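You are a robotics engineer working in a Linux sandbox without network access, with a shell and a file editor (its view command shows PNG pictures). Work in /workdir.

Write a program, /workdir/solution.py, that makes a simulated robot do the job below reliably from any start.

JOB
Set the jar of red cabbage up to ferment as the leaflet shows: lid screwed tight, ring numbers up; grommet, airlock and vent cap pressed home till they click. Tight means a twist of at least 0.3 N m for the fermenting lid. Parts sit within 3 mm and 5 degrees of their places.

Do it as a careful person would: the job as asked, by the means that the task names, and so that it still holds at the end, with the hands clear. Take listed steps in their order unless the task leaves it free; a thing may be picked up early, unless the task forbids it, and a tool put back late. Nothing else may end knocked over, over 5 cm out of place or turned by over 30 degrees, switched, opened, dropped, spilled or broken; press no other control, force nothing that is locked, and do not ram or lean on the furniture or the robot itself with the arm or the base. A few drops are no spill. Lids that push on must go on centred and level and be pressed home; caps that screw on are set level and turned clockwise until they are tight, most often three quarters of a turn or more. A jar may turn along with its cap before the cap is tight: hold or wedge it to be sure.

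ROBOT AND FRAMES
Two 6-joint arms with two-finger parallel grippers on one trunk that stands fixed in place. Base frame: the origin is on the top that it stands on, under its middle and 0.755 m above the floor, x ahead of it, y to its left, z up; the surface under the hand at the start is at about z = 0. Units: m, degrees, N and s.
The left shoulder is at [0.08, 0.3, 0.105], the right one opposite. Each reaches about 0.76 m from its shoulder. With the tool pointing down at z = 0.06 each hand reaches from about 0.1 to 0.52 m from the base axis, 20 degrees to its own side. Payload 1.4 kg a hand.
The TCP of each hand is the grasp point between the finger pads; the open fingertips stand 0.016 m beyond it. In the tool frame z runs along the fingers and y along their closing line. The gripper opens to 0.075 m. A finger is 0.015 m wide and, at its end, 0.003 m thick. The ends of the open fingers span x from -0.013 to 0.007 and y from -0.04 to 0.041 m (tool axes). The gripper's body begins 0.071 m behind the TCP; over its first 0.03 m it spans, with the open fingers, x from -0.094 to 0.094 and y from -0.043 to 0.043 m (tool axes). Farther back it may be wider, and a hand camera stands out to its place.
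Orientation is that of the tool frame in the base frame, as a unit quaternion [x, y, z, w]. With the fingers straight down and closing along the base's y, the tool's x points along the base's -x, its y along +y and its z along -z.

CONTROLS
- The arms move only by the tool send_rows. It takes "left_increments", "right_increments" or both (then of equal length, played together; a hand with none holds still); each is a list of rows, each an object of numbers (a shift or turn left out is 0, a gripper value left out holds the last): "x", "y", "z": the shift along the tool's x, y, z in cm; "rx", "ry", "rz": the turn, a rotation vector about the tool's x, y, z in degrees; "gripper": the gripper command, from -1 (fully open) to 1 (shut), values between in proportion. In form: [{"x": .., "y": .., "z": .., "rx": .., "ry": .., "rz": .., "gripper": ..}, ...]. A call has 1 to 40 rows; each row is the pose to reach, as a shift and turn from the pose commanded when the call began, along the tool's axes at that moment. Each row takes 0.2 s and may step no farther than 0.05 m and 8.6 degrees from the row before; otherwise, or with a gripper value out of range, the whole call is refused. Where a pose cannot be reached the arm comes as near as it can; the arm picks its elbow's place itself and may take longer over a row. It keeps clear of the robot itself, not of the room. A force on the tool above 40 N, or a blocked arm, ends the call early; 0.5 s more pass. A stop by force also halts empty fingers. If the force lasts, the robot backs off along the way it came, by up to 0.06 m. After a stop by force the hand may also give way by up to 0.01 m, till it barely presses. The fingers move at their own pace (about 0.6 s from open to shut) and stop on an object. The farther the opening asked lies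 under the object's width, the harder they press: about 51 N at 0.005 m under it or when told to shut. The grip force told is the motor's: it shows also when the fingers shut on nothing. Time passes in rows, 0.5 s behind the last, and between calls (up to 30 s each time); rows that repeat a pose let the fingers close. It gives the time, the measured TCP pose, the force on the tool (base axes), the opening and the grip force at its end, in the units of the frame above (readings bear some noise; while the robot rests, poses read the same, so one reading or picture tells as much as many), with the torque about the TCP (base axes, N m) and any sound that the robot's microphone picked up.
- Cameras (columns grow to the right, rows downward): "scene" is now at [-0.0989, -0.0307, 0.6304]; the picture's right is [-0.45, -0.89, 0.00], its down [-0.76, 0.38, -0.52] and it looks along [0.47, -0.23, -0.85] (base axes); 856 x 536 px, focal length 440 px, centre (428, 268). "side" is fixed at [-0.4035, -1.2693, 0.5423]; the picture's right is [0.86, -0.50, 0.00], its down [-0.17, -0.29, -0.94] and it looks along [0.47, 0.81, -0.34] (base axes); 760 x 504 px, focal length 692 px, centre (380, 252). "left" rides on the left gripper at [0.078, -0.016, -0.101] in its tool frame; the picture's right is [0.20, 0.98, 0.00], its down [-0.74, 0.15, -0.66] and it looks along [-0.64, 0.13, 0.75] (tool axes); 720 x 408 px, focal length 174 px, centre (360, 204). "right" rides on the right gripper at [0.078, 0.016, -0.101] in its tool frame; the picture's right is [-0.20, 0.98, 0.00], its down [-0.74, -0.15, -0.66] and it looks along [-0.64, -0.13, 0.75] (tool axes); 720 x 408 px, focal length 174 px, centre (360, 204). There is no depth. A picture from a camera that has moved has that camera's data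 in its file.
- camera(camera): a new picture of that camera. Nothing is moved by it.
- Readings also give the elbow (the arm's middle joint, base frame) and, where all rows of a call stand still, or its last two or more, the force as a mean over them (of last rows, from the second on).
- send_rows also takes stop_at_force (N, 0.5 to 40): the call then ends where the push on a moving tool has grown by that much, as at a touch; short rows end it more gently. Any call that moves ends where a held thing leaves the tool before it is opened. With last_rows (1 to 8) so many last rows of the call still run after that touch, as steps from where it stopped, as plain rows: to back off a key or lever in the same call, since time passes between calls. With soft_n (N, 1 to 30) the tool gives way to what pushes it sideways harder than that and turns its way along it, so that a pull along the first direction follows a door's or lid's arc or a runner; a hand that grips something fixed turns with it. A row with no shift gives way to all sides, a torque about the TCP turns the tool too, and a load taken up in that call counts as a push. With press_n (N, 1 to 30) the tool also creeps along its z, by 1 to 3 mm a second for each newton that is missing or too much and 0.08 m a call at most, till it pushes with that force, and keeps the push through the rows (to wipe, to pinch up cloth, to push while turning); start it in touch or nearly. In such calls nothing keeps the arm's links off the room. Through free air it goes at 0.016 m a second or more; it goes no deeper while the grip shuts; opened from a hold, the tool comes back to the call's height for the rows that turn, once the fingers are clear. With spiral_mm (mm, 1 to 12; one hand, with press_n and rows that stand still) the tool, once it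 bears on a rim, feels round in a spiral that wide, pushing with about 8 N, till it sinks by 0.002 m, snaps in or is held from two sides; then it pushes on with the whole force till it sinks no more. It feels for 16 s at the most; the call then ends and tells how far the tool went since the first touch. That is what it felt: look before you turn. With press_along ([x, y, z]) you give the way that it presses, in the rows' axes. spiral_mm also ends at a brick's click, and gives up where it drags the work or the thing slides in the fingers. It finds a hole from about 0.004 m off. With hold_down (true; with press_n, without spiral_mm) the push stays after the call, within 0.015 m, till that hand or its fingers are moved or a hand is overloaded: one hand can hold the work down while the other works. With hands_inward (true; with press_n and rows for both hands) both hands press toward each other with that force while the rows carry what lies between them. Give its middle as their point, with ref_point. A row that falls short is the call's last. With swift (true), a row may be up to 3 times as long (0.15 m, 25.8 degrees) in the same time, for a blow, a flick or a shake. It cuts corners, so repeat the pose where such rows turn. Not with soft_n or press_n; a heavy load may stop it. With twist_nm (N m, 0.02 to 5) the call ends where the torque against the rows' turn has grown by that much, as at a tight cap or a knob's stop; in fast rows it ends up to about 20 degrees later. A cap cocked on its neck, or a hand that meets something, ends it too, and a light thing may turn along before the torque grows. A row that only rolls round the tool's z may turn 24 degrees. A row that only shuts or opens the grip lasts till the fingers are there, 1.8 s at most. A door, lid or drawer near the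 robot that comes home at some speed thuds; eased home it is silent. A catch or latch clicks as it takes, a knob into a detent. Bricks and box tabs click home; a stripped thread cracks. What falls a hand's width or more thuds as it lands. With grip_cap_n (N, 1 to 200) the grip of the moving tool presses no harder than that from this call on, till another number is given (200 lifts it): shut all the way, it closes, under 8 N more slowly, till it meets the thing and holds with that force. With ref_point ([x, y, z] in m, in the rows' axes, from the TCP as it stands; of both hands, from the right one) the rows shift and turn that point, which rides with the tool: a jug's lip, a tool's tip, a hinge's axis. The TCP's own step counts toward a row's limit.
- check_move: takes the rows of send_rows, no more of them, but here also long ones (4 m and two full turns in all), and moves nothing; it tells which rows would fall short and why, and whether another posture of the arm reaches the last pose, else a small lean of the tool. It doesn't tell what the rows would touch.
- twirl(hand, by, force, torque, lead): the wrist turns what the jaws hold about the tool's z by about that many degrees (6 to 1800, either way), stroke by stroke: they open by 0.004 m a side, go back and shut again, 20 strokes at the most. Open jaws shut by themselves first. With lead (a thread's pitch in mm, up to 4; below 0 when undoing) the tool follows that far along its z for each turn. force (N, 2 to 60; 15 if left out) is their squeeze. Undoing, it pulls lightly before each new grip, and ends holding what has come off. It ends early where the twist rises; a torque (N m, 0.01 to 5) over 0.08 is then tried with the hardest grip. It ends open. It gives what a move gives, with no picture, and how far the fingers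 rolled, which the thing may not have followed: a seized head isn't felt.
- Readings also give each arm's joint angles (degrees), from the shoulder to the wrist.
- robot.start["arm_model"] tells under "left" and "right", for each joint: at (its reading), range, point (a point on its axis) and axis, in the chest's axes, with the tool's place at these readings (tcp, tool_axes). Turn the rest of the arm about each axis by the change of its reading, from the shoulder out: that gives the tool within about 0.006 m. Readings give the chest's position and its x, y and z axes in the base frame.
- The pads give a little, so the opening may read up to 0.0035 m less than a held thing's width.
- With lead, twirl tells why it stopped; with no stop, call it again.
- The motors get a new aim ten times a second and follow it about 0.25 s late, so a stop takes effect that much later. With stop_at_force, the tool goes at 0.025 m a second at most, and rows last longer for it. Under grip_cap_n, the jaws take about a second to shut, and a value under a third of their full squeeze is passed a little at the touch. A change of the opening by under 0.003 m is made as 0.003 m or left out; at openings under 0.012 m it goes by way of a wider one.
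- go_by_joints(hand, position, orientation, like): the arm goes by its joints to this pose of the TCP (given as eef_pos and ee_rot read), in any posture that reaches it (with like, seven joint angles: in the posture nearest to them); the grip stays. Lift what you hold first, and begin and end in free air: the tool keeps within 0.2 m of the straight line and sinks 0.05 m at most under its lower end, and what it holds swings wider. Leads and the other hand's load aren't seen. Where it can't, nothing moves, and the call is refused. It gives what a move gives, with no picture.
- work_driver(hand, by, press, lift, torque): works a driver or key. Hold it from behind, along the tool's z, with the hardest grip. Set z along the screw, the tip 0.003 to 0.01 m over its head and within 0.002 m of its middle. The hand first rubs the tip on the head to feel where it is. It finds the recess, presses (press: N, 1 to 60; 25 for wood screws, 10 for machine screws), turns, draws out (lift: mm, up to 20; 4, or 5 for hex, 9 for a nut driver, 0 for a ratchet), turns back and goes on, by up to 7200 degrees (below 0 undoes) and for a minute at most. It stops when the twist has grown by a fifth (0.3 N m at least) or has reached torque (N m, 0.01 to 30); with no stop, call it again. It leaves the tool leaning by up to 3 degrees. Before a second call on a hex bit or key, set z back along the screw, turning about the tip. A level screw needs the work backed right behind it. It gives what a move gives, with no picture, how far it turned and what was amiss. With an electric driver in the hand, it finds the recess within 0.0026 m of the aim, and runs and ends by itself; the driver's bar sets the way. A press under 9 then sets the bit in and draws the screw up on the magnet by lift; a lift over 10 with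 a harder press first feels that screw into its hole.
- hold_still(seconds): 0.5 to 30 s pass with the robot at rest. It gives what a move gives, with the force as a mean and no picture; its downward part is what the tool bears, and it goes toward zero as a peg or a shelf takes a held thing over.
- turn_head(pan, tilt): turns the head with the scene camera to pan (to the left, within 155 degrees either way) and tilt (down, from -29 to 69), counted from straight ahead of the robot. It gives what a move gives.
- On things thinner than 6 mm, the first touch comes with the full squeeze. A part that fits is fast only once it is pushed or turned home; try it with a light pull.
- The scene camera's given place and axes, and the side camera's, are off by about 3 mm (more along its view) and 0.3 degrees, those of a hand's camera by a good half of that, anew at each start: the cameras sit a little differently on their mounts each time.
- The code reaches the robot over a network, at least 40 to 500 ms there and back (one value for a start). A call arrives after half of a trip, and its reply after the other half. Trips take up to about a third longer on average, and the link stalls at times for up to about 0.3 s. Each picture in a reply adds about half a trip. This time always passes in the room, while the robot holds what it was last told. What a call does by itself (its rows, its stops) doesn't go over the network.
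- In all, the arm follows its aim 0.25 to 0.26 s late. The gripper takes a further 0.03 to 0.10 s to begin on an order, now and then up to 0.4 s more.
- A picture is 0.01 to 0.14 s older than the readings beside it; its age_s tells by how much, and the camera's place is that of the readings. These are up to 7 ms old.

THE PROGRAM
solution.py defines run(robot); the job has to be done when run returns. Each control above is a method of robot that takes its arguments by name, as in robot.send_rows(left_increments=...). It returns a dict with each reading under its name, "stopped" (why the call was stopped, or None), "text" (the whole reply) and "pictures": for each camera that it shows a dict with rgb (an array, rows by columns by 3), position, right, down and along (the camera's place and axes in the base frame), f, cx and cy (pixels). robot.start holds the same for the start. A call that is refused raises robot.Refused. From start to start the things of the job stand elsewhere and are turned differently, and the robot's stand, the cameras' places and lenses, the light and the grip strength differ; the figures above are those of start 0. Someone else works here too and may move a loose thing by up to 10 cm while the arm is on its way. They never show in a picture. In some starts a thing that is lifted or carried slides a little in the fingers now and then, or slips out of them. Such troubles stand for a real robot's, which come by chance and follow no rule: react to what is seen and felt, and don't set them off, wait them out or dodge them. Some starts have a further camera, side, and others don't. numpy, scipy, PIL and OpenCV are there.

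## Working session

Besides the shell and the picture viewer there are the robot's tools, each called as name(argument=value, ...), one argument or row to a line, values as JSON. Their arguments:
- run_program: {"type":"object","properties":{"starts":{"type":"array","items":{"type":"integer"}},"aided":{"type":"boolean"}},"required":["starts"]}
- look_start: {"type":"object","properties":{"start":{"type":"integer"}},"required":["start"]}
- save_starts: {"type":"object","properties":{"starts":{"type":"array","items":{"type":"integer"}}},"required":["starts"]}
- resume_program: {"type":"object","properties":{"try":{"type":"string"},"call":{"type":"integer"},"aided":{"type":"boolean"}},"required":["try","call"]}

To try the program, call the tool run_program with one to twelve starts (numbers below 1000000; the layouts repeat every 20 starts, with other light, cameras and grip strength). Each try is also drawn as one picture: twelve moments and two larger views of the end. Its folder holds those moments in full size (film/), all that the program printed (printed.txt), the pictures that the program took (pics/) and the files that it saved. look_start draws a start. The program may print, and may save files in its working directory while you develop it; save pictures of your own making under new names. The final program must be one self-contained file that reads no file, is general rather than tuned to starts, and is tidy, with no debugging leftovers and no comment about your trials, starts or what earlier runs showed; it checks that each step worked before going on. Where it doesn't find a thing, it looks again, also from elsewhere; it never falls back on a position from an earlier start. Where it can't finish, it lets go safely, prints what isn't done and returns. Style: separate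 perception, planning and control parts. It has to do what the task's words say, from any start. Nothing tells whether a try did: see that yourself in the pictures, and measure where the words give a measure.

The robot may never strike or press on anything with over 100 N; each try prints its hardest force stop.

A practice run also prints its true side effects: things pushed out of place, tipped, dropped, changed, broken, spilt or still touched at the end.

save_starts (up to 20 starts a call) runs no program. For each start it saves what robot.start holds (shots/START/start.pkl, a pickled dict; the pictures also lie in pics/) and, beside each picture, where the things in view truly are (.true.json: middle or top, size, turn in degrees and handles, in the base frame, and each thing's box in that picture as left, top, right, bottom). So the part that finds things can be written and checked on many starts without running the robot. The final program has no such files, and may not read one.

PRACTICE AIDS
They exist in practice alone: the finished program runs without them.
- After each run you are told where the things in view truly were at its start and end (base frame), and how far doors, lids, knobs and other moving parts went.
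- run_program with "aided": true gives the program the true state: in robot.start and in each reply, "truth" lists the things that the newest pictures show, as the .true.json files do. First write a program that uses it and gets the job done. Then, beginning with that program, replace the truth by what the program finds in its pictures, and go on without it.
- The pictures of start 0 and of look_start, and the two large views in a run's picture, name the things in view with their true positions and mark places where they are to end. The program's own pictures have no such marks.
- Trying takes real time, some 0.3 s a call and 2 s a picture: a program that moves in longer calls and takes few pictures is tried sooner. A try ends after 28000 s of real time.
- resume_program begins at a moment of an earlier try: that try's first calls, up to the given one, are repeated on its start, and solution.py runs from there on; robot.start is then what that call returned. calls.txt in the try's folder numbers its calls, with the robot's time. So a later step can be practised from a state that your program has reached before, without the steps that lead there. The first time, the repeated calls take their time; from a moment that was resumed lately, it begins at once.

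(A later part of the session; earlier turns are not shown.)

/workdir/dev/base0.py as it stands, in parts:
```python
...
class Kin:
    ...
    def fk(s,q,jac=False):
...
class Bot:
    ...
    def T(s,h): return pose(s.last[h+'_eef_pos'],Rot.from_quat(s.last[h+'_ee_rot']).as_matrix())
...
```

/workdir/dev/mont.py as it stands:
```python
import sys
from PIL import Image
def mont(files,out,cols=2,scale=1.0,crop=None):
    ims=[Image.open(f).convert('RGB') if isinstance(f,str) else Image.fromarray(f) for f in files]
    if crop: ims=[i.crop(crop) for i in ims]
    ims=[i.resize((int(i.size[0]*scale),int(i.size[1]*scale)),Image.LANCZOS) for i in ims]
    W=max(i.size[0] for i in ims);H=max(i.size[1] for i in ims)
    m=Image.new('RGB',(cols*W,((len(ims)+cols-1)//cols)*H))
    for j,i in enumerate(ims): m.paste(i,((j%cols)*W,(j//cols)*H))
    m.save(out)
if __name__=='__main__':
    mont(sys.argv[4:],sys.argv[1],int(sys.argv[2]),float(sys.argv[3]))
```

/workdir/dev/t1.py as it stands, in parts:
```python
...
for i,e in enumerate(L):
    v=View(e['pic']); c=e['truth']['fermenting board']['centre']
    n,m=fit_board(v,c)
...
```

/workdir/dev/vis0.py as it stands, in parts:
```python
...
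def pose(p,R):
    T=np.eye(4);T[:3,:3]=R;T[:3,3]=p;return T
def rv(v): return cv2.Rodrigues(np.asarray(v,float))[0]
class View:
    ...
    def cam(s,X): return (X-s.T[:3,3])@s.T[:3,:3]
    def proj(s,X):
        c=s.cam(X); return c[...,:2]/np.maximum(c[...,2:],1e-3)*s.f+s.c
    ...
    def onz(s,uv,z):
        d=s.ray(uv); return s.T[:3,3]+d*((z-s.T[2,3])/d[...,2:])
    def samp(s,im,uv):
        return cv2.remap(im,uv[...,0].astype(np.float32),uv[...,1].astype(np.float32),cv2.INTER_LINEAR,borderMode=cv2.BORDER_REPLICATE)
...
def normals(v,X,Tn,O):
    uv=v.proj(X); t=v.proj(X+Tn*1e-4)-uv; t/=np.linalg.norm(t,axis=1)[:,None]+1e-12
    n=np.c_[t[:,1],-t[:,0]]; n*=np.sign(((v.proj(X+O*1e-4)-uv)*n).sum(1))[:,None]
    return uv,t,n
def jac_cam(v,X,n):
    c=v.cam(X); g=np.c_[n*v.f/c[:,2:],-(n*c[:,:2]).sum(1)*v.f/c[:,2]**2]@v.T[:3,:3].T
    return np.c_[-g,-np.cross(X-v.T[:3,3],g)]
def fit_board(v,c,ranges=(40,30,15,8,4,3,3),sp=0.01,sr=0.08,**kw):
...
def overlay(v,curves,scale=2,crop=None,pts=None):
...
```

View /workdir/v/a.png

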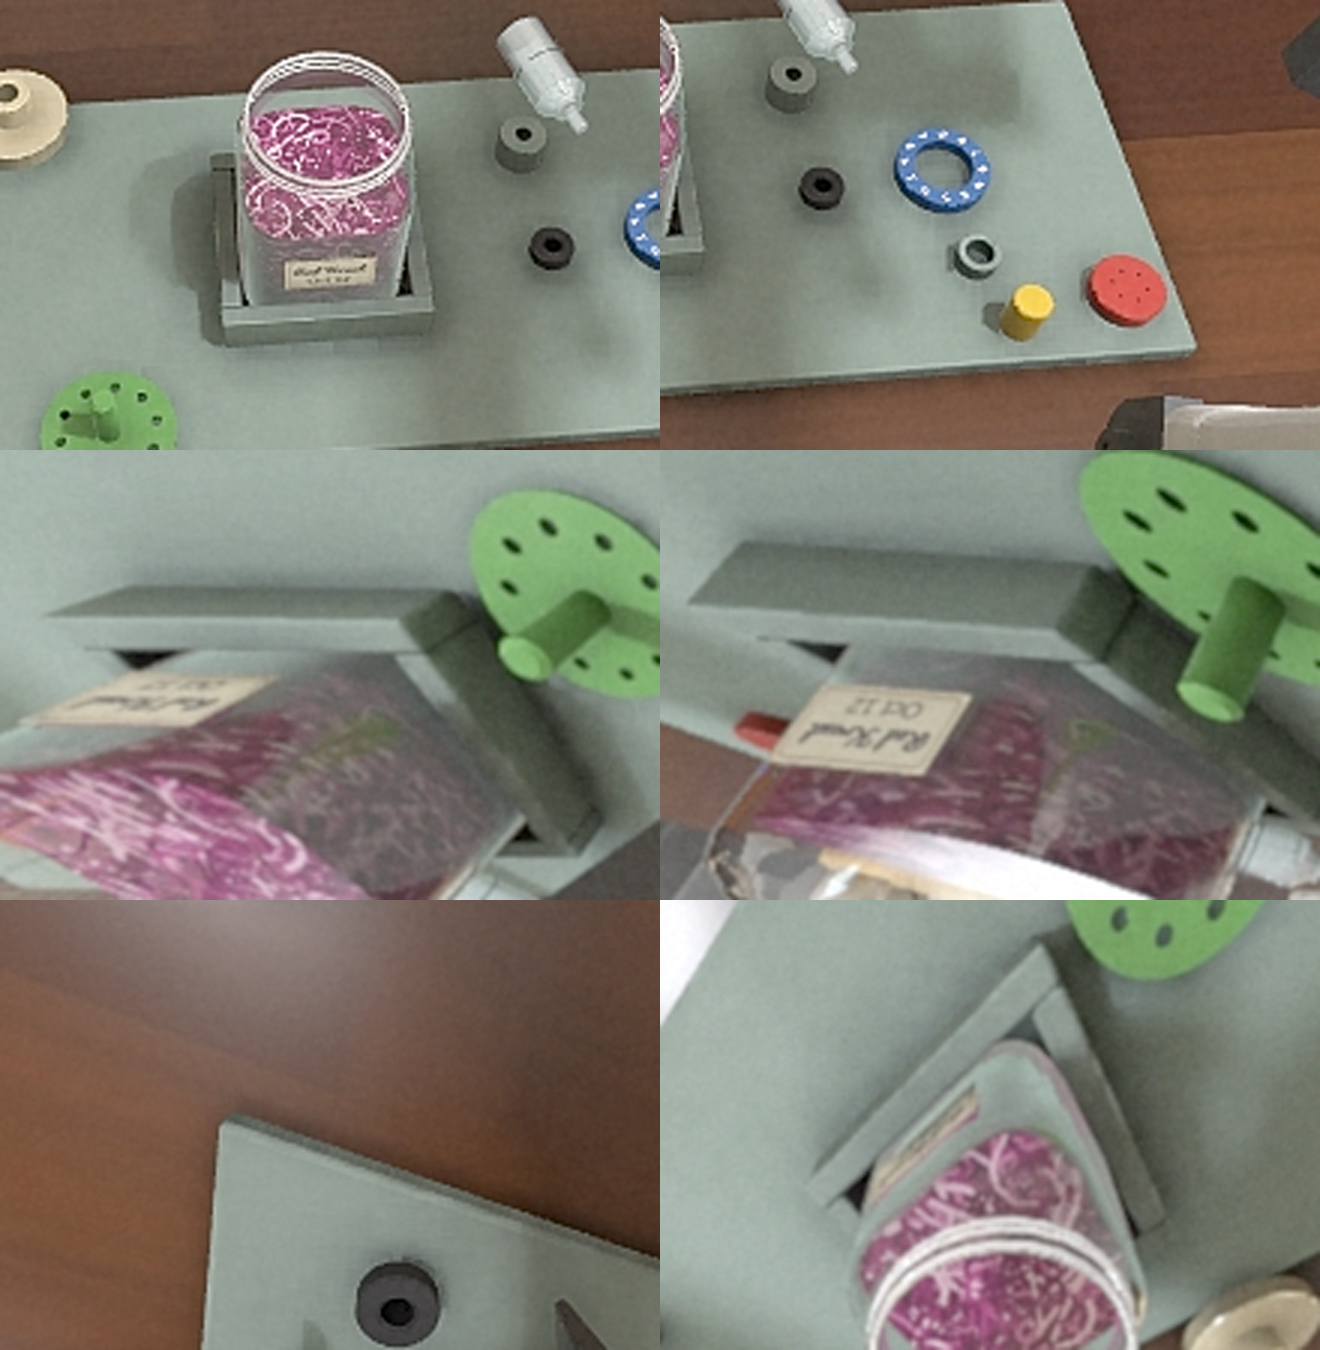

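```bash
cd /workdir; cat > dev/t3.py <<'EOF'
import sys; sys.path.insert(0,'dev')
from vis0 import *
from mont import mont
d=pickle.load(open('shots/4/start.pkl','rb')); v=View(d['pictures']['scene']); c=np.array([0.3,0.03,0])
print('leaflet',v.onz([[293,177],[483,178]],0.004)-c,v.onz([[270,15],[494,17]],0.265)-c)
print('board',v.onz([[259,226],[574,229],[228,337],[599,342]],0.012)-c)
L=pickle.load(open('runs/005_start1/log.pkl','rb')); v=View(L[42]['pic']); c=np.array([0.3,-0.07,0])
f=lambda x,y,x0,y0:[x0-110+x/3-.5,y0-75+y/3-.5]
print('holder top',v.onz([f(223,310,450,255),f(434,300,450,255),f(211,156,450,255),f(248,300,450,255),f(413,291,450,255)],0.038)-c)
print('holder foot',v.onz([f(227,343,450,255),f(431,330,450,255)],0.012)-c)
print('rim',v.onz([f(245,118,450,255),f(411,114,450,255),f(328,53,450,255),f(328,183,450,255)],0.137)-c)
for z in(0.028,0.032,0.036): print('sock1',z,v.onz([f(523,133,450,255),f(499,133,450,255),f(547,133,450,255)],z)-c)
print('sock1 foot',v.onz([f(519,172,450,255)],0.012)-c)
for z in(0.02,0.024): print('sock2',z,v.onz([f(980-660,253,580,275),f(958-660,253,580,275),f(1002-660,253,580,275)],z)-c)
print('sock2 foot',v.onz([f(975-660,278,580,275)],0.012)-c)
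# colour of things in all starts
import json
names=['press plate','stoneware weight','day counter ring','airlock float','fermenting lid','grommet','airlock','vent cap']
rows=[]
for n in names:
    ims=[]
    for s in range(20):
        t=[t for t in json.load(open(f'shots/{s}/pics/000_scene.true.json'))['things'] if t['name']==n]
        d=pickle.load(open(f'shots/{s}/start.pkl','rb')); v=View(d['pictures']['scene'])
        if not t: ims.append(np.zeros((80,80,3),np.uint8)); continue
        u=v.proj(np.array(t[0]['centre']))
        ims.append(cv2.resize(cv2.getRectSubPix(d['pictures']['scene']['rgb'],(50,50),tuple(u)),(80,80),interpolation=cv2.INTER_CUBIC))
    rows+=ims
mont(rows,'v/a.png',20)
EOF
python3 dev/t3.py
```

```text
leaflet [[ 0.2621  0.2751  0.004 ]
 [ 0.2641 -0.143   0.004 ]] [[ 0.4181  0.2762  0.265 ]
 [ 0.4156 -0.1432  0.265 ]]
board [[ 0.1162  0.3118  0.012 ]
 [ 0.1162 -0.3123  0.012 ]
 [-0.121   0.3055  0.012 ]
 [-0.1223 -0.3085  0.012 ]]
holder top [[-0.0561  0.0589  0.038 ]
 [-0.059  -0.0522  0.038 ]
 [ 0.044   0.0592  0.038 ]
 [-0.0511  0.0454  0.038 ]
 [-0.0527 -0.042   0.038 ]]
holder foot [[-0.0619  0.0578  0.012 ]
 [-0.0629 -0.0529  0.012 ]]
rim [[-0.0077  0.0425  0.137 ]
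 [-0.0117 -0.037   0.137 ]
 [ 0.0294 -0.0014  0.137 ]
 [-0.0487  0.0069  0.137 ]]
sock1 0.028 [[ 0.0532 -0.1223  0.028 ]
 [ 0.0544 -0.1084  0.028 ]
 [ 0.0521 -0.1362  0.028 ]]
sock1 0.032 [[ 0.0503 -0.1211  0.032 ]
 [ 0.0514 -0.1073  0.032 ]
 [ 0.0492 -0.1349  0.032 ]]
sock1 0.036 [[ 0.0473 -0.1198  0.036 ]
 [ 0.0484 -0.1061  0.036 ]
 [ 0.0462 -0.1335  0.036 ]]
sock1 foot [[ 0.0371 -0.1197  0.012 ]]
sock2 0.02 [[-0.0689 -0.2029  0.02  ]
 [-0.068  -0.191   0.02  ]
 [-0.0699 -0.2147  0.02  ]]
sock2 0.024 [[-0.071  -0.2011  0.024 ]
 [-0.0701 -0.1894  0.024 ]
 [-0.072  -0.2128  0.024 ]]
sock2 foot [[-0.0797 -0.1997  0.012 ]]
```

View /workdir/v/a.png

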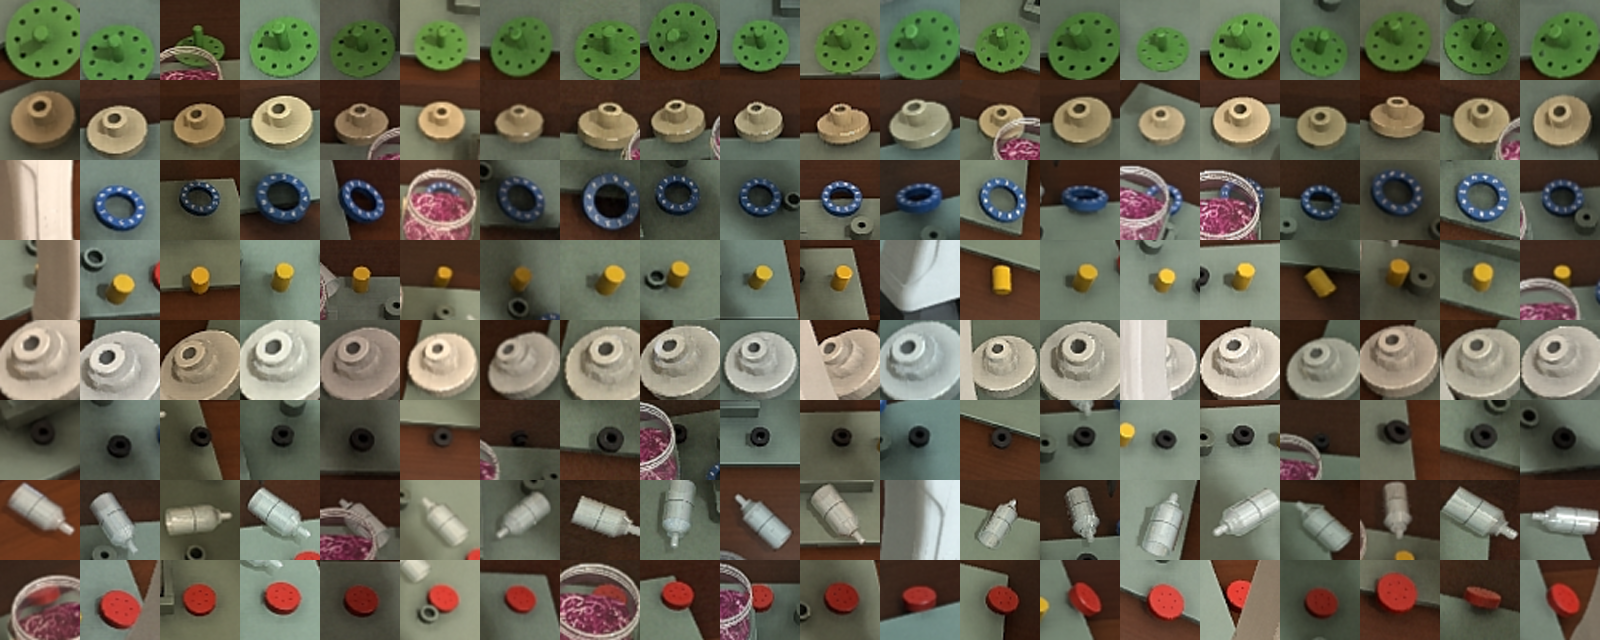

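```bash
cd /workdir; cat > dev/cal1.py <<'EOF'
import sys; sys.path.insert(0,'dev')
from vis0 import *
from base0 import Kin
from mont import mont
import json
par=dict(bn=0.0005,bz=0.010,bf=0.002,bfz=0.002,lx0=0.264,lz0=0.004,lx1=0.417,lz1=0.265,ly0=-0.14,ly1=0.28,hh=0.056,hz=0.037,s1x=0.05,s1y=-0.12,s1z=0.032,s1r=0.005,s2x=-0.07,s2y=-0.2,s2z=0.022,s2r=0.0075)
def line(a,b,o,n): 
    a=np.array(a,float);b=np.array(b,float);u=np.linspace(0.03,0.97,n)[:,None]
    return a+(b-a)*u,np.tile((b-a)/np.linalg.norm(b-a),(n,1)),np.tile(np.array(o,float),(n,1))
def edges(p,cam):
    E=[];G=[]
    for o,t,h,l in (((1,0,0),(0,1,0),.12,.31),((-1,0,0),(0,1,0),.12,.31),((0,1,0),(1,0,0),.31,.12),((0,-1,0),(1,0,0),.31,.12)):
        o=np.array(o,float);t=np.array(t,float)
        if cam@o>h: b=o*(h-p['bn'])+[0,0,p['bz']]; n=o-[0,0,1.]; g='bn'
        else:
            b=o*(h-p['bf'])+[0,0,.012-p['bfz']]; n=np.cross(cam-b,t); n/=np.linalg.norm(n); n*=np.sign(n@o); b=b+0.002*n; g='bf'
        E.append(line(b-t*l,b+t*l,n,int(l*200)));G+=[g]*int(l*200)
        b=o*p['hh']+[0,0,p['hz']]
        E.append(line(b-t*.052,b+t*.052,o-[0,0,1.],16));G+=['h' if cam@o>0.07 else 'x']*16
    A=[p['lx0'],p['ly0'],p['lz0']];B=[p['lx0'],p['ly1'],p['lz0']];C=[p['lx1'],p['ly1'],p['lz1']];D=[p['lx1'],p['ly0'],p['lz1']]
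    for a,b,o,g in((A,B,(-.5,0,-.87),'lb'),(B,C,(0,1,0),'ll'),(C,D,(.5,0,.87),'lt'),(D,A,(0,-1,0),'lr')):
        E.append(line(a,b,o,30));G+=[g]*30
    a=np.linspace(0,2*np.pi,12,endpoint=False); O=np.c_[np.cos(a),np.sin(a),0*a]
    for k in('s1','s2'):
        E.append((np.array([p[k+'x'],p[k+'y'],p[k+'z']])+O*p[k+'r'],np.c_[-np.sin(a),np.cos(a),0*a],-O));G+=[k]*12
    return [np.concatenate(x) for x in zip(*E)]+[np.array(G)]
def search(v,uv,t,n,R):
    k=np.arange(-R-1,R+1.01,0.5)
    pr=sum(v.samp(v.lum,uv[:,None]+k[None,:,None]*n[:,None]+j*t[:,None]) for j in(-1,0,1))/3
    g=pr[:,:-2]-pr[:,2:]; kk=k[1:-1]
    sc=g*np.exp(-0.5*(kk/R)**2); j=sc[:,1:-1].argmax(1)+1; r=np.arange(len(j))
    den=g[r,j-1]-2*g[r,j]+g[r,j+1]
    d=kk[j]+0.25*np.clip((g[r,j-1]-g[r,j+1])/np.minimum(den,-1e-6),-2,2)
    return d,(g[r,j]>0.05*pr[r,j])&(g[r,j]>3)&(den<0)
def hidden(v,X):
    d=v.T[:3,3]-X; bad=np.zeros(len(X),bool)
    for u in np.linspace(0.02,1,50):
        P=X+d*u-v.o; bad|=(np.abs(P[:,:2]).max(1)<0.046)&(P[:,2]<0.14)
    if v.name in('left','right'):
        m=np.zeros((408,720),np.uint8); poly=np.array([(312,162),(196,250),(230,350),(270,408),(410,408),(502,310),(412,178),(395,185),(395,275),(308,290)])
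        if v.name=='right': poly[:,0]=719-poly[:,0]
        cv2.fillPoly(m,[poly],1); bad|=v.samp(m,v.proj(X)[None])[0]>0
    return bad
def measure(v,p,R):
    X,Tn,O,G=edges(p,v.T[:3,3]-v.o); X=X+v.o; uv,t,n=normals(v,X,Tn,O)
    ok=(v.cam(X)[:,2]>0.02)&(uv>4).all(1)&(uv[:,0]<v.w-5)&(uv[:,1]<v.h-5)&(G!='x')&~hidden(v,X)
    d,good=search(v,np.clip(uv,-50,2000),t,n,R); ok&=good
    v.m=(np.where(ok)[0],(uv+d[:,None]*n)[ok],n[ok],G[ok]); v.camref=v.T[:3,3]-v.o
def resid(v,p):
    i,tgt,n,G=v.m; X=edges(p,v.camref)[0][i]+v.o
    return ((tgt-v.proj(X))*n).sum(1),X
def camprior(v):
    sp,sr=(0.003,0.005) if v.name in('scene','side') else (0.005,0.05)
    return np.diag([1/sp**2]*3+[1/sr**2]*3),np.r_[v.T0[:3,3]-v.T[:3,3],Rot.from_matrix(v.T0[:3,:3]@v.T[:3,:3].T).as_rotvec()]
def step(V,p,s,free):
    keys=list(p) if free else []; S=np.eye(len(keys))/0.003**2; gs=np.zeros(len(keys)); keep=[]
    for v in V:
        r,X=resid(v,p); J=jac_cam(v,X,v.m[2]); w=1/(1+(r/s)**2)**2/0.5**2
        P,e=camprior(v); H=J.T@(J*w[:,None])+P; g=J.T@(w*r)+P@e; v.cov=np.linalg.inv(H); v.r=r
        Jp=np.array([(r-resid(v,{**p,k:p[k]+1e-5})[0])/1e-5 for k in keys]).T.reshape(len(r),len(keys))
        B=J.T@(Jp*w[:,None]); S+=Jp.T@(Jp*w[:,None])-B.T@v.cov@B; gs+=Jp.T@(w*r)-B.T@v.cov@g; keep.append((g,B))
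    dp=np.linalg.solve(S,gs) if free else gs
    for k,d in zip(keys,dp): p[k]+=d
    for v,(g,B) in zip(V,keep):
        dx=v.cov@(g-B@dp); v.T=pose(v.T[:3,3]+dx[:3],rv(dx[3:])@v.T[:3,:3])
def mk(pic,name,c):
    v=View(pic); v.name=name; v.o=np.array([c[0],c[1],0]); v.lum=v.rgb[...,1]*.6+v.rgb[...,2]*.4
    if name!='scene': fit_board(v,c,ranges=(30,15,8),sp=0.002)
    return v
if __name__=='__main__':
    V=[]
    for run in('005_start1','005_start3'):
        for e in pickle.load(open(f'runs/{run}/log.pkl','rb')):
            v=mk(e['pic'],e['cam'],e['truth']['fermenting board']['centre']); v.run=run; v.e={k:x for k,x in e.items() if k!='pic'}; V.append(v)
    for s in range(20):
        d=pickle.load(open(f'shots/{s}/start.pkl','rb')); c=[t for t in json.load(open(f'shots/{s}/pics/000_scene.true.json'))['things'] if t['name']=='fermenting board'][0]['centre']
        v=mk(d['pictures']['scene'],'scene',c); v.run=str(s); V.append(v)
    for R,s,free in((7,3,0),(5,2,0),(4,1.5,0),(3,1,1),(3,1,1),(2,.7,1),(2,.5,1),(2,.5,1)):
        for v in V: measure(v,par,R)
        step(V,par,s,0);step(V,par,s,0);step(V,par,s,free)
        print(R,np.median(np.abs(np.concatenate([v.r for v in V]))))
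    print({k:round(x*1000,2) for k,x in par.items()})
    r=np.concatenate([v.r for v in V]);G=np.concatenate([v.m[3] for v in V])
    for g in np.unique(G): print(g,(G==g).sum(),np.round(np.percentile(r[G==g],[10,25,50,75,90]),2))
    pickle.dump([dict(run=v.run,name=v.name,T=v.T,T0=v.T0,cov=v.cov,e=getattr(v,'e',None),q=np.mean(np.abs(v.r)<0.5)) for v in V],open('dev/cal1.pkl','wb'))
    for v in V[-20:-12]: print(v.run,np.round((v.T[:3,3]-v.T0[:3,3])*1000,1),np.round(np.degrees(Rot.from_matrix(v.T[:3,:3]@v.T0[:3,:3].T).as_rotvec()),2))
    mont([overlay(v,[(edges(par,v.camref)[0]+v.o,(255,0,0))],1,pts=v.m[1][np.abs(v.r)<0.5]) for v in (V[0],V[29],V[42],V[75])],'v/a.png',2)
EOF
time python3 dev/cal1.py
```

```text
7 0.26316047934497844
5 0.21840794321797755
4 0.2023728589348681
3 0.18582883439517836
3 0.11061322301836383
2 0.1014177470855563
2 0.0990359021544982
2 0.09772402218388222
{'bn': np.float64(0.38), 'bz': np.float64(12.92), 'bf': np.float64(2.4), 'bfz': np.float64(0.31), 'lx0': np.float64(266.83), 'lz0': np.float64(5.0), 'lx1': np.float64(418.1), 'lz1': np.float64(267.33), 'ly0': np.float64(-139.99), 'ly1': np.float64(280.37), 'hh': np.float64(55.49), 'hz': np.float64(38.24), 's1x': np.float64(49.52), 's1y': np.float64(-119.65), 's1z': np.float64(33.49), 's1r': np.float64(4.96), 's2x': np.float64(-67.2), 's2y': np.float64(-200.91), 's2z': np.float64(20.46), 's2r': np.float64(7.21)}
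bf 6499 [-0.23 -0.06  0.01  0.08  0.21]
bn 1642 [-0.31 -0.1   0.01  0.13  0.34]
h 1505 [-0.38 -0.14  0.01  0.16  0.41]
lb 2790 [-0.38 -0.12 -0.    0.12  0.29]
ll 2122 [-0.2  -0.08 -0.    0.07  0.19]
lr 2213 [-0.32 -0.12  0.02  0.13  0.29]
lt 1286 [-0.3  -0.1   0.01  0.11  0.27]
s1 158 [-2.07 -0.95  0.14  1.75  2.49]
s2 436 [-2.04 -0.99  0.03  1.26  2.3 ]
0 [ 2.1  1.6 -2.2] [0.23 0.26 0.01]
1 [ 7.4 -1.4 -0.6] [-0.22 -0.25  0.05]
2 [-0.5 -1.6 -1.5] [ 0.33 -0.19 -0.38]
3 [1.4 2.4 1. ] [-0.06  0.25  0.08]
4 [ 0.8 -1.2  0.4] [ 0.01 -0.04  0.27]
5 [-0.7  0.  -1.9] [ 0.12 -0.02  0.13]
6 [ 0.2 -0.8 -1.2] [ 0.02 -0.03  0.02]
7 [-0.6  3.6  3.1] [ 0.42 -0.02  0.18]
real	0m10.079s
user	0m9.423s
sys	0m0.750s
```

View /workdir/v/a.png

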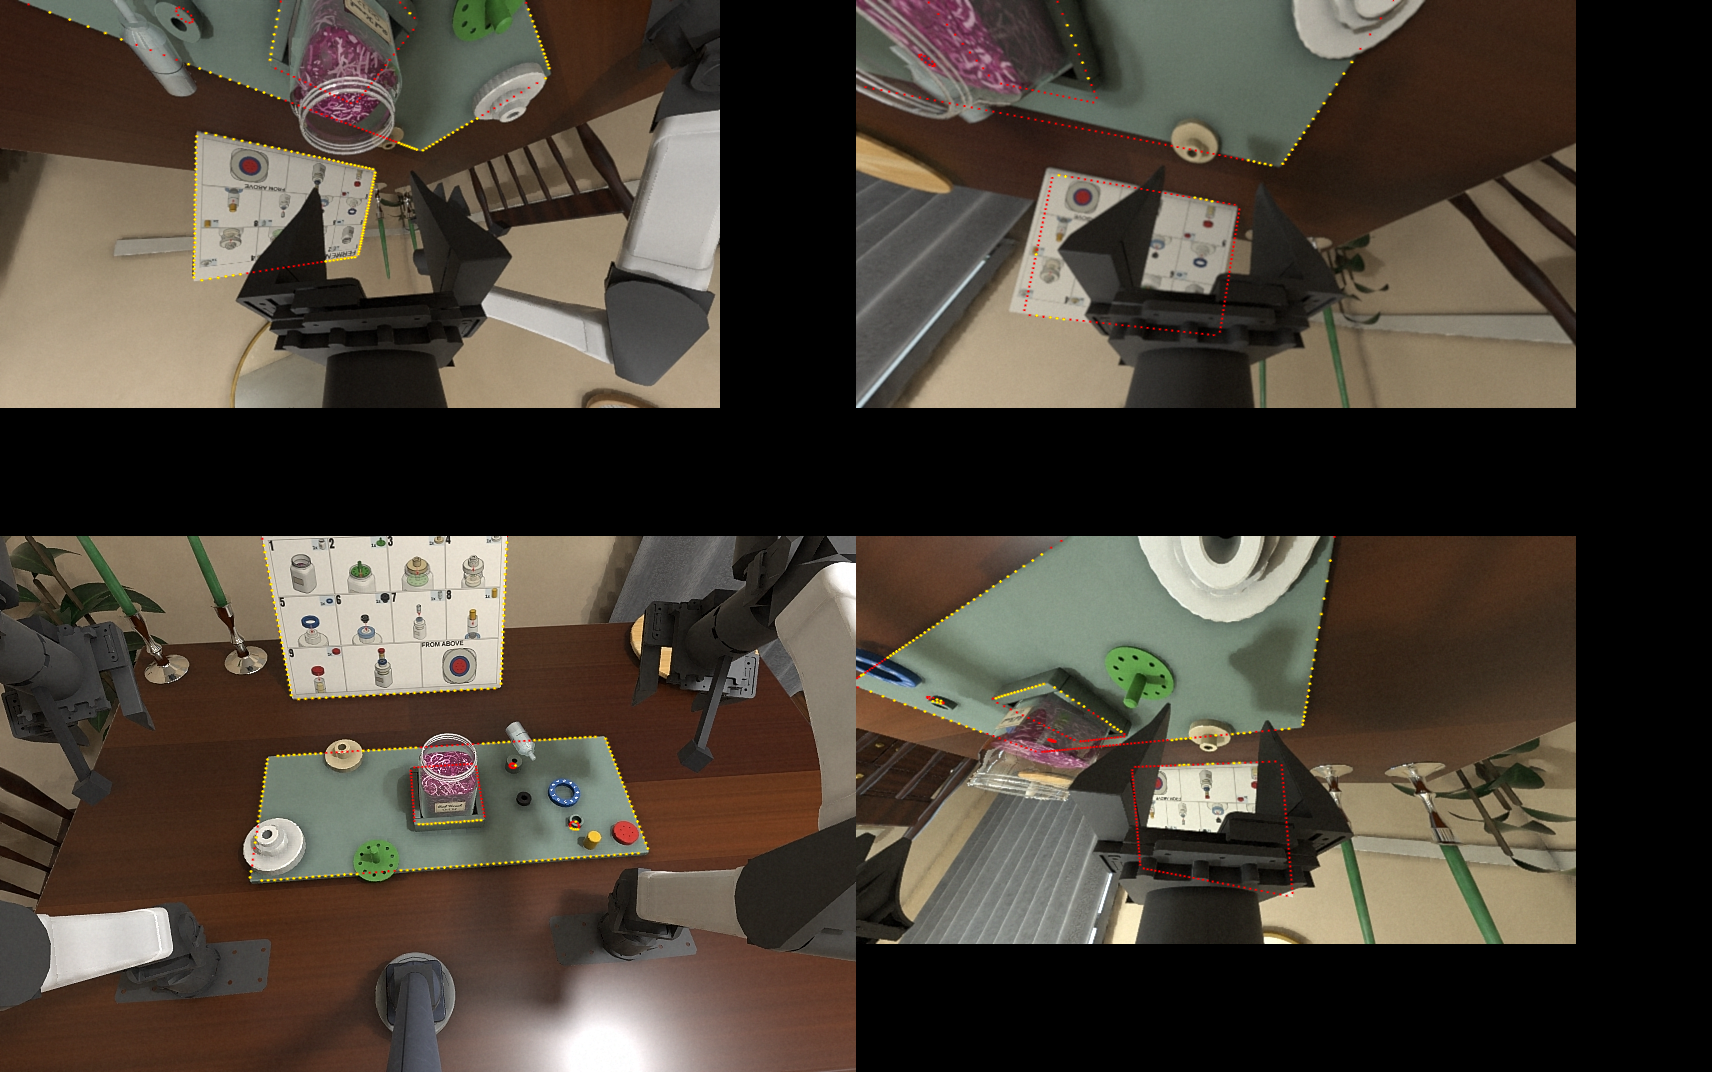

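```bash
cd /workdir; cat > dev/cal2.py <<'EOF'
import sys; sys.path.insert(0,'dev')
from vis0 import *
from base0 import Kin
D=pickle.load(open('dev/cal1.pkl','rb'))
st=pickle.load(open('shots/1/start.pkl','rb'))
def skew(a): return np.array([[0,-a[2],a[1]],[a[2],0,-a[0]],[-a[1],a[0],0]])
for run in('005_start1','005_start3'):
  for h in('right','left'):
    k=Kin(st['arm_model'][h],np.array([0,0,.105]))
    rows=[]
    for d in D:
        if d['run']!=run or d['name']!=h or d['q']<0.75 or np.sqrt(np.diag(d['cov']))[:3].max()>0.002: continue
        l=d['e']['last']; q=np.radians(np.array(l[h+'_joint angles'])[[0,1,3,4,5,6]])
        Tm=pose(l[h+'_eef_pos'],Rot.from_quat(l[h+'_ee_rot']).as_matrix())
        T,J=k.fk(q,True); c=d['T0'][:3,3]
        Jc=J.copy(); Jc[:3]+=np.cross(J[3:].T,c-T[:3,3]).T
        y=np.r_[d['T'][:3,3]-c-[0,0,.0017],Rot.from_matrix(d['T'][:3,:3]@d['T0'][:3,:3].T).as_rotvec()]
        g=-J[2]  # gravity torque of unit weight at tcp
        R=d['T0'][:3,:3]; M=np.zeros((6,6));M[:3,:3]=R;M[3:,3:]=R
        mount=np.linalg.inv(Tm)@d['T0']
        rows.append((y,Jc,M,g,d['cov'],q,d['e']['tag'],np.linalg.norm(T[:3,3]-Tm[:3,3])))
    print(run,h,len(rows),'fk mismatch',np.round(max(r[7] for r in rows)*1000,2),np.round(mount[:3,3],4),np.round(Rot.from_matrix(mount[:3,:3]).as_quat(),5))
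    for model in(0,1):
        A=[np.c_[Jc,M,Jc*g*model] for y,Jc,M,g,*_ in rows]
        P=np.diag(1/np.r_[[.05]*6,[.0015]*3,[.003]*3,[.1]*6]**2)
        H=P.copy();b=np.zeros(18)
        for a,r in zip(A,rows):
            W=np.linalg.inv(r[4]+r[1]@r[1].T*0.002**2); H+=a.T@W@a;b+=a.T@W@r[0]
        x=np.linalg.solve(H,b); res=np.array([r[0]-a@x for a,r in zip(A,rows)])
        print('  off',np.round(np.degrees(x[:6]),2),'mount',np.round(x[6:9]*1000,1),np.round(np.degrees(x[9:12]),2),'comp',np.round(np.degrees(x[12:]),1),'rms',np.round(res[:,:3].std(0)*1000,2),np.round(np.degrees(res[:,3:].std(0)),2))
    if run=='005_start1':
      for r,e in zip(rows,res): print('     ',r[6],np.round(np.degrees(r[5])),np.round(np.degrees(np.linalg.solve(r[1],e)),2),np.round(e[:3]*1000,1))
EOF
python3 dev/cal2.py
```

```text
005_start1 right 25 fk mismatch 0.68 [ 0.0782  0.0168 -0.1016] [-0.2214 -0.2725  0.7261  0.5912]
  off [ 0.57 -0.92  0.69 -0.96  0.01 -0.29] mount [-1.2 -2.7 -1.8] [-0.08 -0.15 -0.11] comp [0. 0. 0. 0. 0. 0.] rms [0.72 2.16 1.24] [0.43 0.2  0.17]
  off [ 0.43 -3.15  0.98 -1.05 -0.09 -0.39] mount [-0.5 -2.4 -1.9] [-0.02 -0.16 -0.14] comp [ 0.   7.1 -0.5 -0.2  2.5  4.2] rms [0.8  2.18 1.32] [0.41 0.25 0.16]
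      jar [44. -8. 99. 55. 90.  0.] [ 0.23  0.26 -0.06 -0.03  0.34  0.14] [ 0.1  1.1 -0.7]
      step [44. -8. 99. 54. 90. -0.] [ 0.47  0.22 -0.08 -0.01  0.38  0.18] [-0.6  1.7 -0.5]
      step [43. -7. 99. 54. 90. -0.] [ 0.38  0.22 -0.11 -0.01  0.34  0.1 ] [-0.3  1.4 -0.4]
      step [43. -7. 99. 54. 90. -0.] [ 0.38  0.22 -0.14  0.05  0.35  0.14] [-0.4  1.4 -0.2]
      step [44. -7. 99. 54. 90. -0.] [ 0.1   0.27 -0.18  0.04  0.26  0.05] [ 0.5  0.8 -0.2]
      step [44. -7. 99. 54. 90. -0.] [ 0.17  0.28 -0.17  0.05  0.3   0.1 ] [ 0.3  1.  -0.3]
      step [45. -7. 98. 54. 90.  0.] [ 0.15  0.27 -0.11 -0.04  0.3   0.07] [ 0.5  1.  -0.5]
      step [44. -7. 98. 54. 90.  0.] [ 0.45  0.21 -0.09 -0.02  0.36  0.11] [-0.5  1.5 -0.4]
      step [44. -7. 98. 54. 90.  0.] [ 0.42  0.19 -0.11  0.02  0.33  0.11] [-0.6  1.4 -0.2]
      step [44. -7. 98. 54. 90.  0.] [ 0.44  0.2  -0.12  0.01  0.34  0.14] [-0.6  1.6 -0.2]
      step [44. -7. 98. 55. 90.  0.] [ 0.42  0.23 -0.1  -0.03  0.38  0.13] [-0.4  1.6 -0.5]
      step [44. -7. 98. 55. 90.  0.] [ 0.37  0.23 -0.12 -0.    0.34  0.09] [-0.3  1.4 -0.4]
      step [44. -7. 98. 55. 90.  0.] [ 0.38  0.27 -0.06 -0.1   0.35  0.08] [-0.   1.6 -0.8]
      rand [  6.  11.  86.  69.  87. -49.] [-0.41 -0.14 -0.09 -0.12 -0.51 -0.16] [ 0.2 -1.5  0.2]
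      rand [ 31. -10.  94.  61.  76.  -7.] [ 0.01  0.15 -0.06 -0.1   0.24  0.13] [ 0.7  0.5 -0.3]
      rand [28.  2. 72. 82. 85. -9.] [-0.01  0.08  0.13 -0.25  0.1   0.29] [ 0.6  0.9 -0.8]
      rand [ 41. -24. 100.  61.  86.  33.] [ 1.14  0.49 -0.15  0.04  1.23  0.76] [-0.6  3.6 -1.1]
      rand [ 46. -15.  96.  64.  93.  38.] [ 0.64  0.29  0.11 -0.06  0.64  0.53] [-0.7  2.5 -1.7]
      rand [-10.   8.  86.  73.  91.  34.] [-1.04 -0.72  1.06 -0.87 -1.12 -0.84] [-2.4 -4.2 -0.3]
      rand [ 7.  7. 84. 72. 93. 16.] [-1.06 -1.23  2.14 -1.88 -0.95 -0.85] [-1.4 -5.1 -3.7]
      rand [ -3.  -8. 100.  68.  92.   1.] [-1.01  0.04  0.08 -0.17 -1.16 -0.65] [ 0.2 -3.  -0.3]
      rand [ -6.  -5. 102.  47.  77.  -8.] [-0.73 -0.51 -0.22  0.44 -0.78 -0.37] [-1.9 -2.7  2.9]
      rand [ 21.  -5. 116.  46.  98.  -9.] [-0.68  0.   -0.21  0.27 -0.61 -0.28] [ 0.6 -2.1  0.9]
      rand [  3. -31. 134.  40. 101.  17.] [-1.12 -0.07 -0.19  0.51 -1.42 -0.88] [-1.6 -2.6  1.5]
      rand [ 20.  -9. 104.  43.  86. -42.] [-0.13 -0.27 -0.49  0.59  0.2  -0.07] [-1.1 -1.4  3.4]
005_start1 left 12 fk mismatch 0.56 [ 0.0775 -0.0161 -0.1013] [-0.2723 -0.221   0.5913  0.7262]
  off [ 0.21 -0.14  0.82 -0.39  0.55  2.25] mount [1.7 1.8 0.3] [-0.02  0.1   0.01] comp [0. 0. 0. 0. 0. 0.] rms [1.03 0.93 0.88] [0.35 0.14 0.17]
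  off [ 0.24 -0.53  0.8  -0.5   0.58  2.31] mount [1.8 1.2 0.4] [ 0.02  0.06 -0.04] comp [ 0.   1.3 -0.5  3.2  4.4  5.8] rms [0.97 0.97 0.88] [0.31 0.12 0.15]
      jar [57. 16. 74. 56. 90. -0.] [-0.05 -0.15  0.36 -0.1   0.07 -0.2 ] [ 0.2  1.1 -0.7]
      rand [ 59. -18. 110.  49. 105.  29.] [ 0.14  0.05  0.11 -0.09  0.15 -0.15] [-0.1  0.  -0.8]
      rand [ 29.  -5. 105.  37.  79.  36.] [ 0.13 -0.35  0.07 -0.06 -0.1  -0.09] [-1.3  0.1  1.2]
      rand [ 30. -13. 124.  46.  89.   9.] [-0.51  0.01 -0.07 -0.14 -0.56 -0.49] [1.4 1.2 0.3]
      rand [ 28.  14.  81.  70.  89. -35.] [-0.04 -0.38  0.14 -0.1  -0.37  0.13] [-1.1  0.   0.7]
      rand [63.  2. 77. 73. 98. 48.] [0.18 0.14 0.2  0.   0.07 0.22] [-0.7 -0.8 -1.4]
      rand [ 43. -20. 130.  37.  78.   4.] [-0.39  0.17 -0.29  0.18 -0.17 -0.25] [1.5 0.5 0.7]
      rand [66.  4. 86. 63. 98. 23.] [ 0.07  0.38 -0.02  0.02  0.17  0.09] [ 0.2 -1.1 -1.6]
      rand [ 52.  -8. 102.  58.  83.  11.] [ 0.06  0.21 -0.02 -0.05  0.27  0.13] [ 0.4 -0.8 -0.7]
      rand [ 57.  13.  63.  73.  80. -27.] [ 0.59  0.51 -0.64  0.31  0.82  0.54] [-1.9 -2.5  0.4]
      rand [ 27.  -4. 113.  54.  82.  24.] [-0.2  -0.17  0.02 -0.08 -0.31 -0.02] [0.2 0.3 0.7]
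      rand [ 42. -16. 104.  52.  71.  -3.] [ 0.13 -0.13  0.14 -0.19  0.14  0.03] [-0.2 -0.2 -0.3]
005_start3 right 25 fk mismatch 0.56 [ 0.0786  0.0159 -0.1016] [-0.2208 -0.2713  0.7268  0.591 ]
  off [-1.08  2.74 -0.92  2.12 -0.53 -2.27] mount [ 0.5  4.1 -2. ] [-0.19 -0.58 -0.48] comp [0. 0. 0. 0. 0. 0.] rms [1.28 4.61 3.5 ] [0.16 0.37 0.18]
  off [-1.02  3.53 -6.69  3.35 -0.61 -2.24] mount [0.3 2.5 0.7] [-0.04 -0.68 -0.57] comp [  0.   -3.9  16.8  -8.9   6.  -14.8] rms [1.17 4.57 2.62] [0.2  0.46 0.19]
005_start3 left 10 fk mismatch 0.63 [ 0.0776 -0.016  -0.1011] [-0.2718 -0.2217  0.591   0.7265]
  off [ 0.39  1.15 -1.05  0.96  0.9  -7.39] mount [-3.3 -1.1  1.9] [0.11 0.07 0.22] comp [0. 0. 0. 0. 0. 0.] rms [1.26 0.63 1.09] [0.33 0.13 0.11]
  off [ 0.38  1.01 -1.64  0.89  0.89 -7.42] mount [-3.3 -1.3  2.1] [0.12 0.08 0.23] comp [ 0.   0.4  1.6  1.7 -0.5 -3. ] rms [1.28 0.61 1.11] [0.29 0.11 0.11]
```

```bash
cd /workdir; python3 - <<'EOF'
s=open('dev/cal2.py').read()
s=s.replace("mount=np.linalg","B=np.eye(6);B[:3,3:]=-skew(c-k.P[0]); g=(g,B,q-k.at)\n        mount=np.linalg")
s=s.replace("for model in(0,1):","for model in((0,1,0,0),(0,1,1,0),(1,1,1,0),(0,0,0,1),(1,1,1,1)):")
s=s.replace("np.c_[Jc,M,Jc*g*model]","np.c_[Jc,M,Jc*g[0]*model[0],g[1][:,:3]*model[1],g[1][:,3:]*model[2],Jc*g[2]*model[3]]").replace("[.1]*6]","[.1]*6,[.01]*3,[.02]*3,[.03]*6]").replace("np.zeros(18)","np.zeros(30)")
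s=s.replace("print('  off'","print(' ',model,'off'").replace("np.degrees(x[12:]),1)","np.degrees(x[12:18]),1)*1 if model[0] else '','base',np.round(x[18:21]*1000,1),np.round(np.degrees(x[21:24]),2),'gain',np.round(x[24:]*100,1) if model[3] else ''")
s=s.replace("run=='005_start1':","run=='005_start3' and h=='right':").replace("for r,e in zip(rows,res):","for r,e in list(zip(rows,res))[10:]:")
open('dev/cal2.py','w').write(s)
EOF
python3 dev/cal2.py
```

```text
005_start1 right 25 fk mismatch 0.68 [ 0.0782  0.0168 -0.1016] [-0.2214 -0.2725  0.7261  0.5912]
  (0, 1, 0, 0) off [-0.29  0.07 -0.52 -0.82 -0.25 -1.04] mount [-1.8 -0.9 -1.9] [ 0.06 -0.02  0.04] comp  base [-7.1  2.1 -3. ] [0. 0. 0.] gain  rms [0.58 0.78 1.01] [0.36 0.18 0.16]
  (0, 1, 1, 0) off [-0.17  0.47 -0.03 -0.91 -0.66 -0.66] mount [-2.1 -1.  -1.5] [ 0.07 -0.02  0.06] comp  base [-3.6  0.6 -2.5] [-0.08 -1.   -0.03] gain  rms [0.4  0.68 0.94] [0.12 0.13 0.18]
  (1, 1, 1, 0) off [-0.18  0.3   0.92 -1.51 -0.65 -0.66] mount [-2.2 -1.8 -1.4] [0.13 0.01 0.08] comp [ 0.   0.3 -2.   3.8  5.9  1.2] base [-3.4  0.6 -0.6] [-0.09 -1.05 -0.03] gain  rms [0.38 0.68 0.83] [0.07 0.1  0.16]
  (0, 0, 0, 1) off [ 0.17 -0.83  0.66 -0.97 -0.01 -0.28] mount [-1.4 -3.4 -0.8] [-0.18 -0.14 -0.1 ] comp  base [0. 0. 0.] [0. 0. 0.] gain [ 1.4  0.4 -0.6 -1.3 -1.9 -0.1] rms [0.94 1.43 1.04] [0.41 0.18 0.3 ]
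  (1, 1, 1, 1) off [-0.06  0.21  1.   -1.46 -0.67 -0.62] mount [-2.2 -1.7 -1. ] [-0.04  0.03  0.1 ] comp [ 0.   0.7 -2.2  2.5 -0.4 -0.9] base [-3.6  0.1 -0.8] [-0.1  -1.11 -0.01] gain [-0.4 -0.5 -0.5 -0.8 -2.5 -0.2] rms [0.35 0.66 0.79] [0.05 0.09 0.13]
005_start1 left 12 fk mismatch 0.56 [ 0.0775 -0.0161 -0.1013] [-0.2723 -0.221   0.5913  0.7262]
  (0, 1, 0, 0) off [-0.13  0.36 -0.19  0.1   0.48  1.94] mount [2.2 2.6 1.1] [ 0.06  0.03 -0.07] comp  base [-4.   0.2 -2.4] [0. 0. 0.] gain  rms [0.85 0.93 0.89] [0.33 0.13 0.17]
  (0, 1, 1, 0) off [-0.31  0.32  0.59 -0.19 -0.55  2.24] mount [1.9 2.5 1.4] [ 0.09  0.1  -0.  ] comp  base [ 0.6  1.2 -1.6] [ 0.29 -1.1   0.05] gain  rms [0.58 0.79 0.47] [0.15 0.09 0.17]
  (1, 1, 1, 0) off [-0.24  0.2   1.   -0.47 -0.5   2.3 ] mount [2.  2.  1.4] [ 0.13  0.09 -0.02] comp [ 0.   0.4 -0.8  2.6  5.1  1.3] base [ 1.3  0.9 -0.9] [ 0.17 -1.17  0.04] gain  rms [0.62 0.72 0.42] [0.1  0.06 0.16]
  (0, 0, 0, 1) off [ 0.13 -0.29  1.16 -0.61  0.55  2.3 ] mount [1.9 2.  0.4] [-0.07  0.09 -0.01] comp  base [0. 0. 0.] [0. 0. 0.] gain [ 0.3 -0.4 -1.1 -0.8 -1.  -0.2] rms [0.8  0.97 0.72] [0.31 0.11 0.17]
  (1, 1, 1, 1) off [ 0.2   1.01  0.96 -0.73 -0.46  2.34] mount [2.1 2.  1.5] [ 0.03  0.06 -0.05] comp [ 0.  -1.   0.3  2.1  0.9 -2.1] base [0.8 1.5 0.5] [ 0.02 -1.3  -0.03] gain [-1.  -0.1 -0.6 -0.1 -1.8 -0.3] rms [0.41 0.7  0.44] [0.09 0.06 0.07]
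005_start3 right 25 fk mismatch 0.56 [ 0.0786  0.0159 -0.1016] [-0.2208 -0.2713  0.7268  0.591 ]
  (0, 1, 0, 0) off [-0.99  0.42 -0.83  4.31 -0.45 -2.08] mount [ 3.8  3.2 -4.9] [-0.18 -0.54 -0.63] comp  base [15.4  4.7 -9. ] [0. 0. 0.] gain  rms [0.88 0.93 2.65] [0.17 0.37 0.18]
  (0, 1, 1, 0) off [-0.73  0.58 -0.53  4.21 -0.41 -1.93] mount [ 3.6  3.  -4.6] [-0.13 -0.55 -0.62] comp  base [16.8  4.6 -8.5] [ 0.19 -0.4  -0.12] gain  rms [0.84 0.87 2.66] [0.11 0.38 0.19]
  (1, 1, 1, 0) off [-0.65 -0.15 -3.18  4.91 -0.22 -1.97] mount [ 3.8  3.4 -3.6] [-0.04 -0.59 -0.66] comp [  0.    2.2   7.4  -5.6   2.9 -16.4] base [16.   4.9 -9.8] [ 0.41 -0.31 -0.1 ] gain  rms [0.83 0.8  2.36] [0.15 0.4  0.18]
  (0, 0, 0, 1) off [-0.09  2.89 -1.52  2.65 -0.39 -2.33] mount [ 1.3  4.4 -3.5] [-0.09 -0.41 -0.37] comp  base [0. 0. 0.] [0. 0. 0.] gain [-3.6 -0.   2.8  3.3 -1.7 -0. ] rms [1.47 2.51 3.19] [0.19 0.37 0.6 ]
  (1, 1, 1, 1) off [-0.68  1.49 -4.34  4.67 -0.24 -2.05] mount [ 3.5  1.9 -2.5] [ 0.18 -0.58 -0.64] comp [  0.   -1.6  12.4  -4.1   8.8 -14.3] base [15.2  5.2 -6.8] [ 0.37 -0.29 -0.11] gain [-0.2  2.4 -0.2  1.4  2.2  0. ] rms [0.81 0.79 2.37] [0.14 0.38 0.18]
      step [44. -7. 98. 55. 90.  0.] [ 0.18  0.14 -0.31  0.26 -0.03  0.05] [-0.4  0.7  0.9]
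      step [44. -7. 98. 55. 90.  0.] [ 0.14  0.15 -0.31  0.26 -0.04  0.05] [-0.4  0.6  0.8]
      step [44. -7. 98. 54. 90.  0.] [ 0.15  0.19 -0.39  0.35 -0.03  0.01] [-0.3  0.6  1. ]
      rand [  6.  11.  86.  69.  87. -48.] [ 0.34  0.71 -0.99  0.64  0.33  0.43] [1.6 2.1 1.3]
      rand [ 31. -10.  93.  60.  77.  -6.] [-0.14  0.39 -0.44  0.38  0.06  0.09] [0.8 0.1 0.7]
      rand [27.  2. 71. 82. 85. -9.] [-0.16  0.08  0.15 -0.17  0.13  0.11] [ 0.8 -0.1 -0.8]
      rand [ 40. -24. 100.  61.  86.  32.] [ 0.33  0.18 -0.11  0.13  0.54  0.24] [-0.   1.  -0.3]
      rand [ 46. -14.  96.  64.  93.  38.] [ 0.51  0.02  0.06 -0.05  0.63  0.36] [-0.9  1.4 -0.8]
      rand [-10.   8.  87.  72.  91.  34.] [ 0.2  -0.66  1.03 -0.83  0.21  0.06] [-1.5  1.  -1.9]
      rand [ 7.  7. 83. 72. 93. 16.] [ 0.33 -0.49  0.5  -0.37  0.19  0.22] [-1.4  1.4 -0.3]
      rand [30.  9. 75. 74. 90. 16.] [-0.13 -0.33  0.49 -0.36  0.16 -0.08] [-0.  -1.  -0.8]
      rand [-4. -7. 99. 68. 92.  0.] [-0.26  0.02  0.24 -0.4  -0.32 -0.25] [ 0.6 -1.  -1.2]
      rand [ -5.  -5. 101.  47.  77.  -8.] [ 0.07  0.57 -1.13  0.7  -0.14  0.22] [1.8 0.7 2.8]
      rand [ 21.  -6. 116.  46.  98.  -9.] [-0.2  -0.19  0.16  0.06  0.08  0.2 ] [-0.8 -0.6  0.1]
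      rand [ 20.  -8. 103.  43.  86. -42.] [ 0.47 -1.47  3.94 -4.14  0.86  0.5 ] [ -1.1   1.6 -10.8]
005_start3 left 10 fk mismatch 0.63 [ 0.0776 -0.016  -0.1011] [-0.2718 -0.2217  0.591   0.7265]
  (0, 1, 0, 0) off [ 0.14  0.64 -0.65  1.15  0.89 -7.64] mount [-2.1 -0.1  0.7] [0.1  0.02 0.14] comp  base [ 0.9 -4.6 -1.1] [0. 0. 0.] gain  rms [0.71 0.57 0.89] [0.31 0.15 0.11]
  (0, 1, 1, 0) off [ 0.05  0.4   0.46  0.83  0.08 -7.3 ] mount [-2.2  0.   1.5] [0.05 0.04 0.15] comp  base [ 5.6 -4.4  0.4] [ 0.22 -1.   -0.01] gain  rms [0.44 0.36 0.35] [0.14 0.11 0.16]
  (1, 1, 1, 0) off [ 0.11  0.29  0.93  0.54  0.12 -7.28] mount [-1.9 -0.3  1.5] [0.06 0.06 0.16] comp [ 0.   0.8 -1.4  4.   4.3  1.7] base [ 5.8 -5.   0.6] [ 0.02 -1.06 -0.02] gain  rms [0.48 0.38 0.35] [0.07 0.07 0.14]
  (0, 0, 0, 1) off [ 0.94  1.19 -0.89  1.02  0.93 -7.37] mount [-3.2  0.1  1.4] [0.01 0.03 0.18] comp  base [0. 0. 0.] [0. 0. 0.] gain [-1.  -0.2  0.2  1.  -0.7  0.3] rms [0.92 0.56 1.02] [0.33 0.15 0.15]
  (1, 1, 1, 1) off [ 0.43  0.42  1.13  0.34  0.08 -7.16] mount [-1.7  0.   1.5] [-0.04  0.04  0.13] comp [ 0.   0.8 -1.4  4.3  1.3 -1.8] base [ 5.7 -4.3  1.8] [ 0.   -1.19 -0.07] gain [-0.7 -0.5 -0.1  0.4 -1.6 -0.3] rms [0.38 0.35 0.42] [0.07 0.07 0.08]
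```

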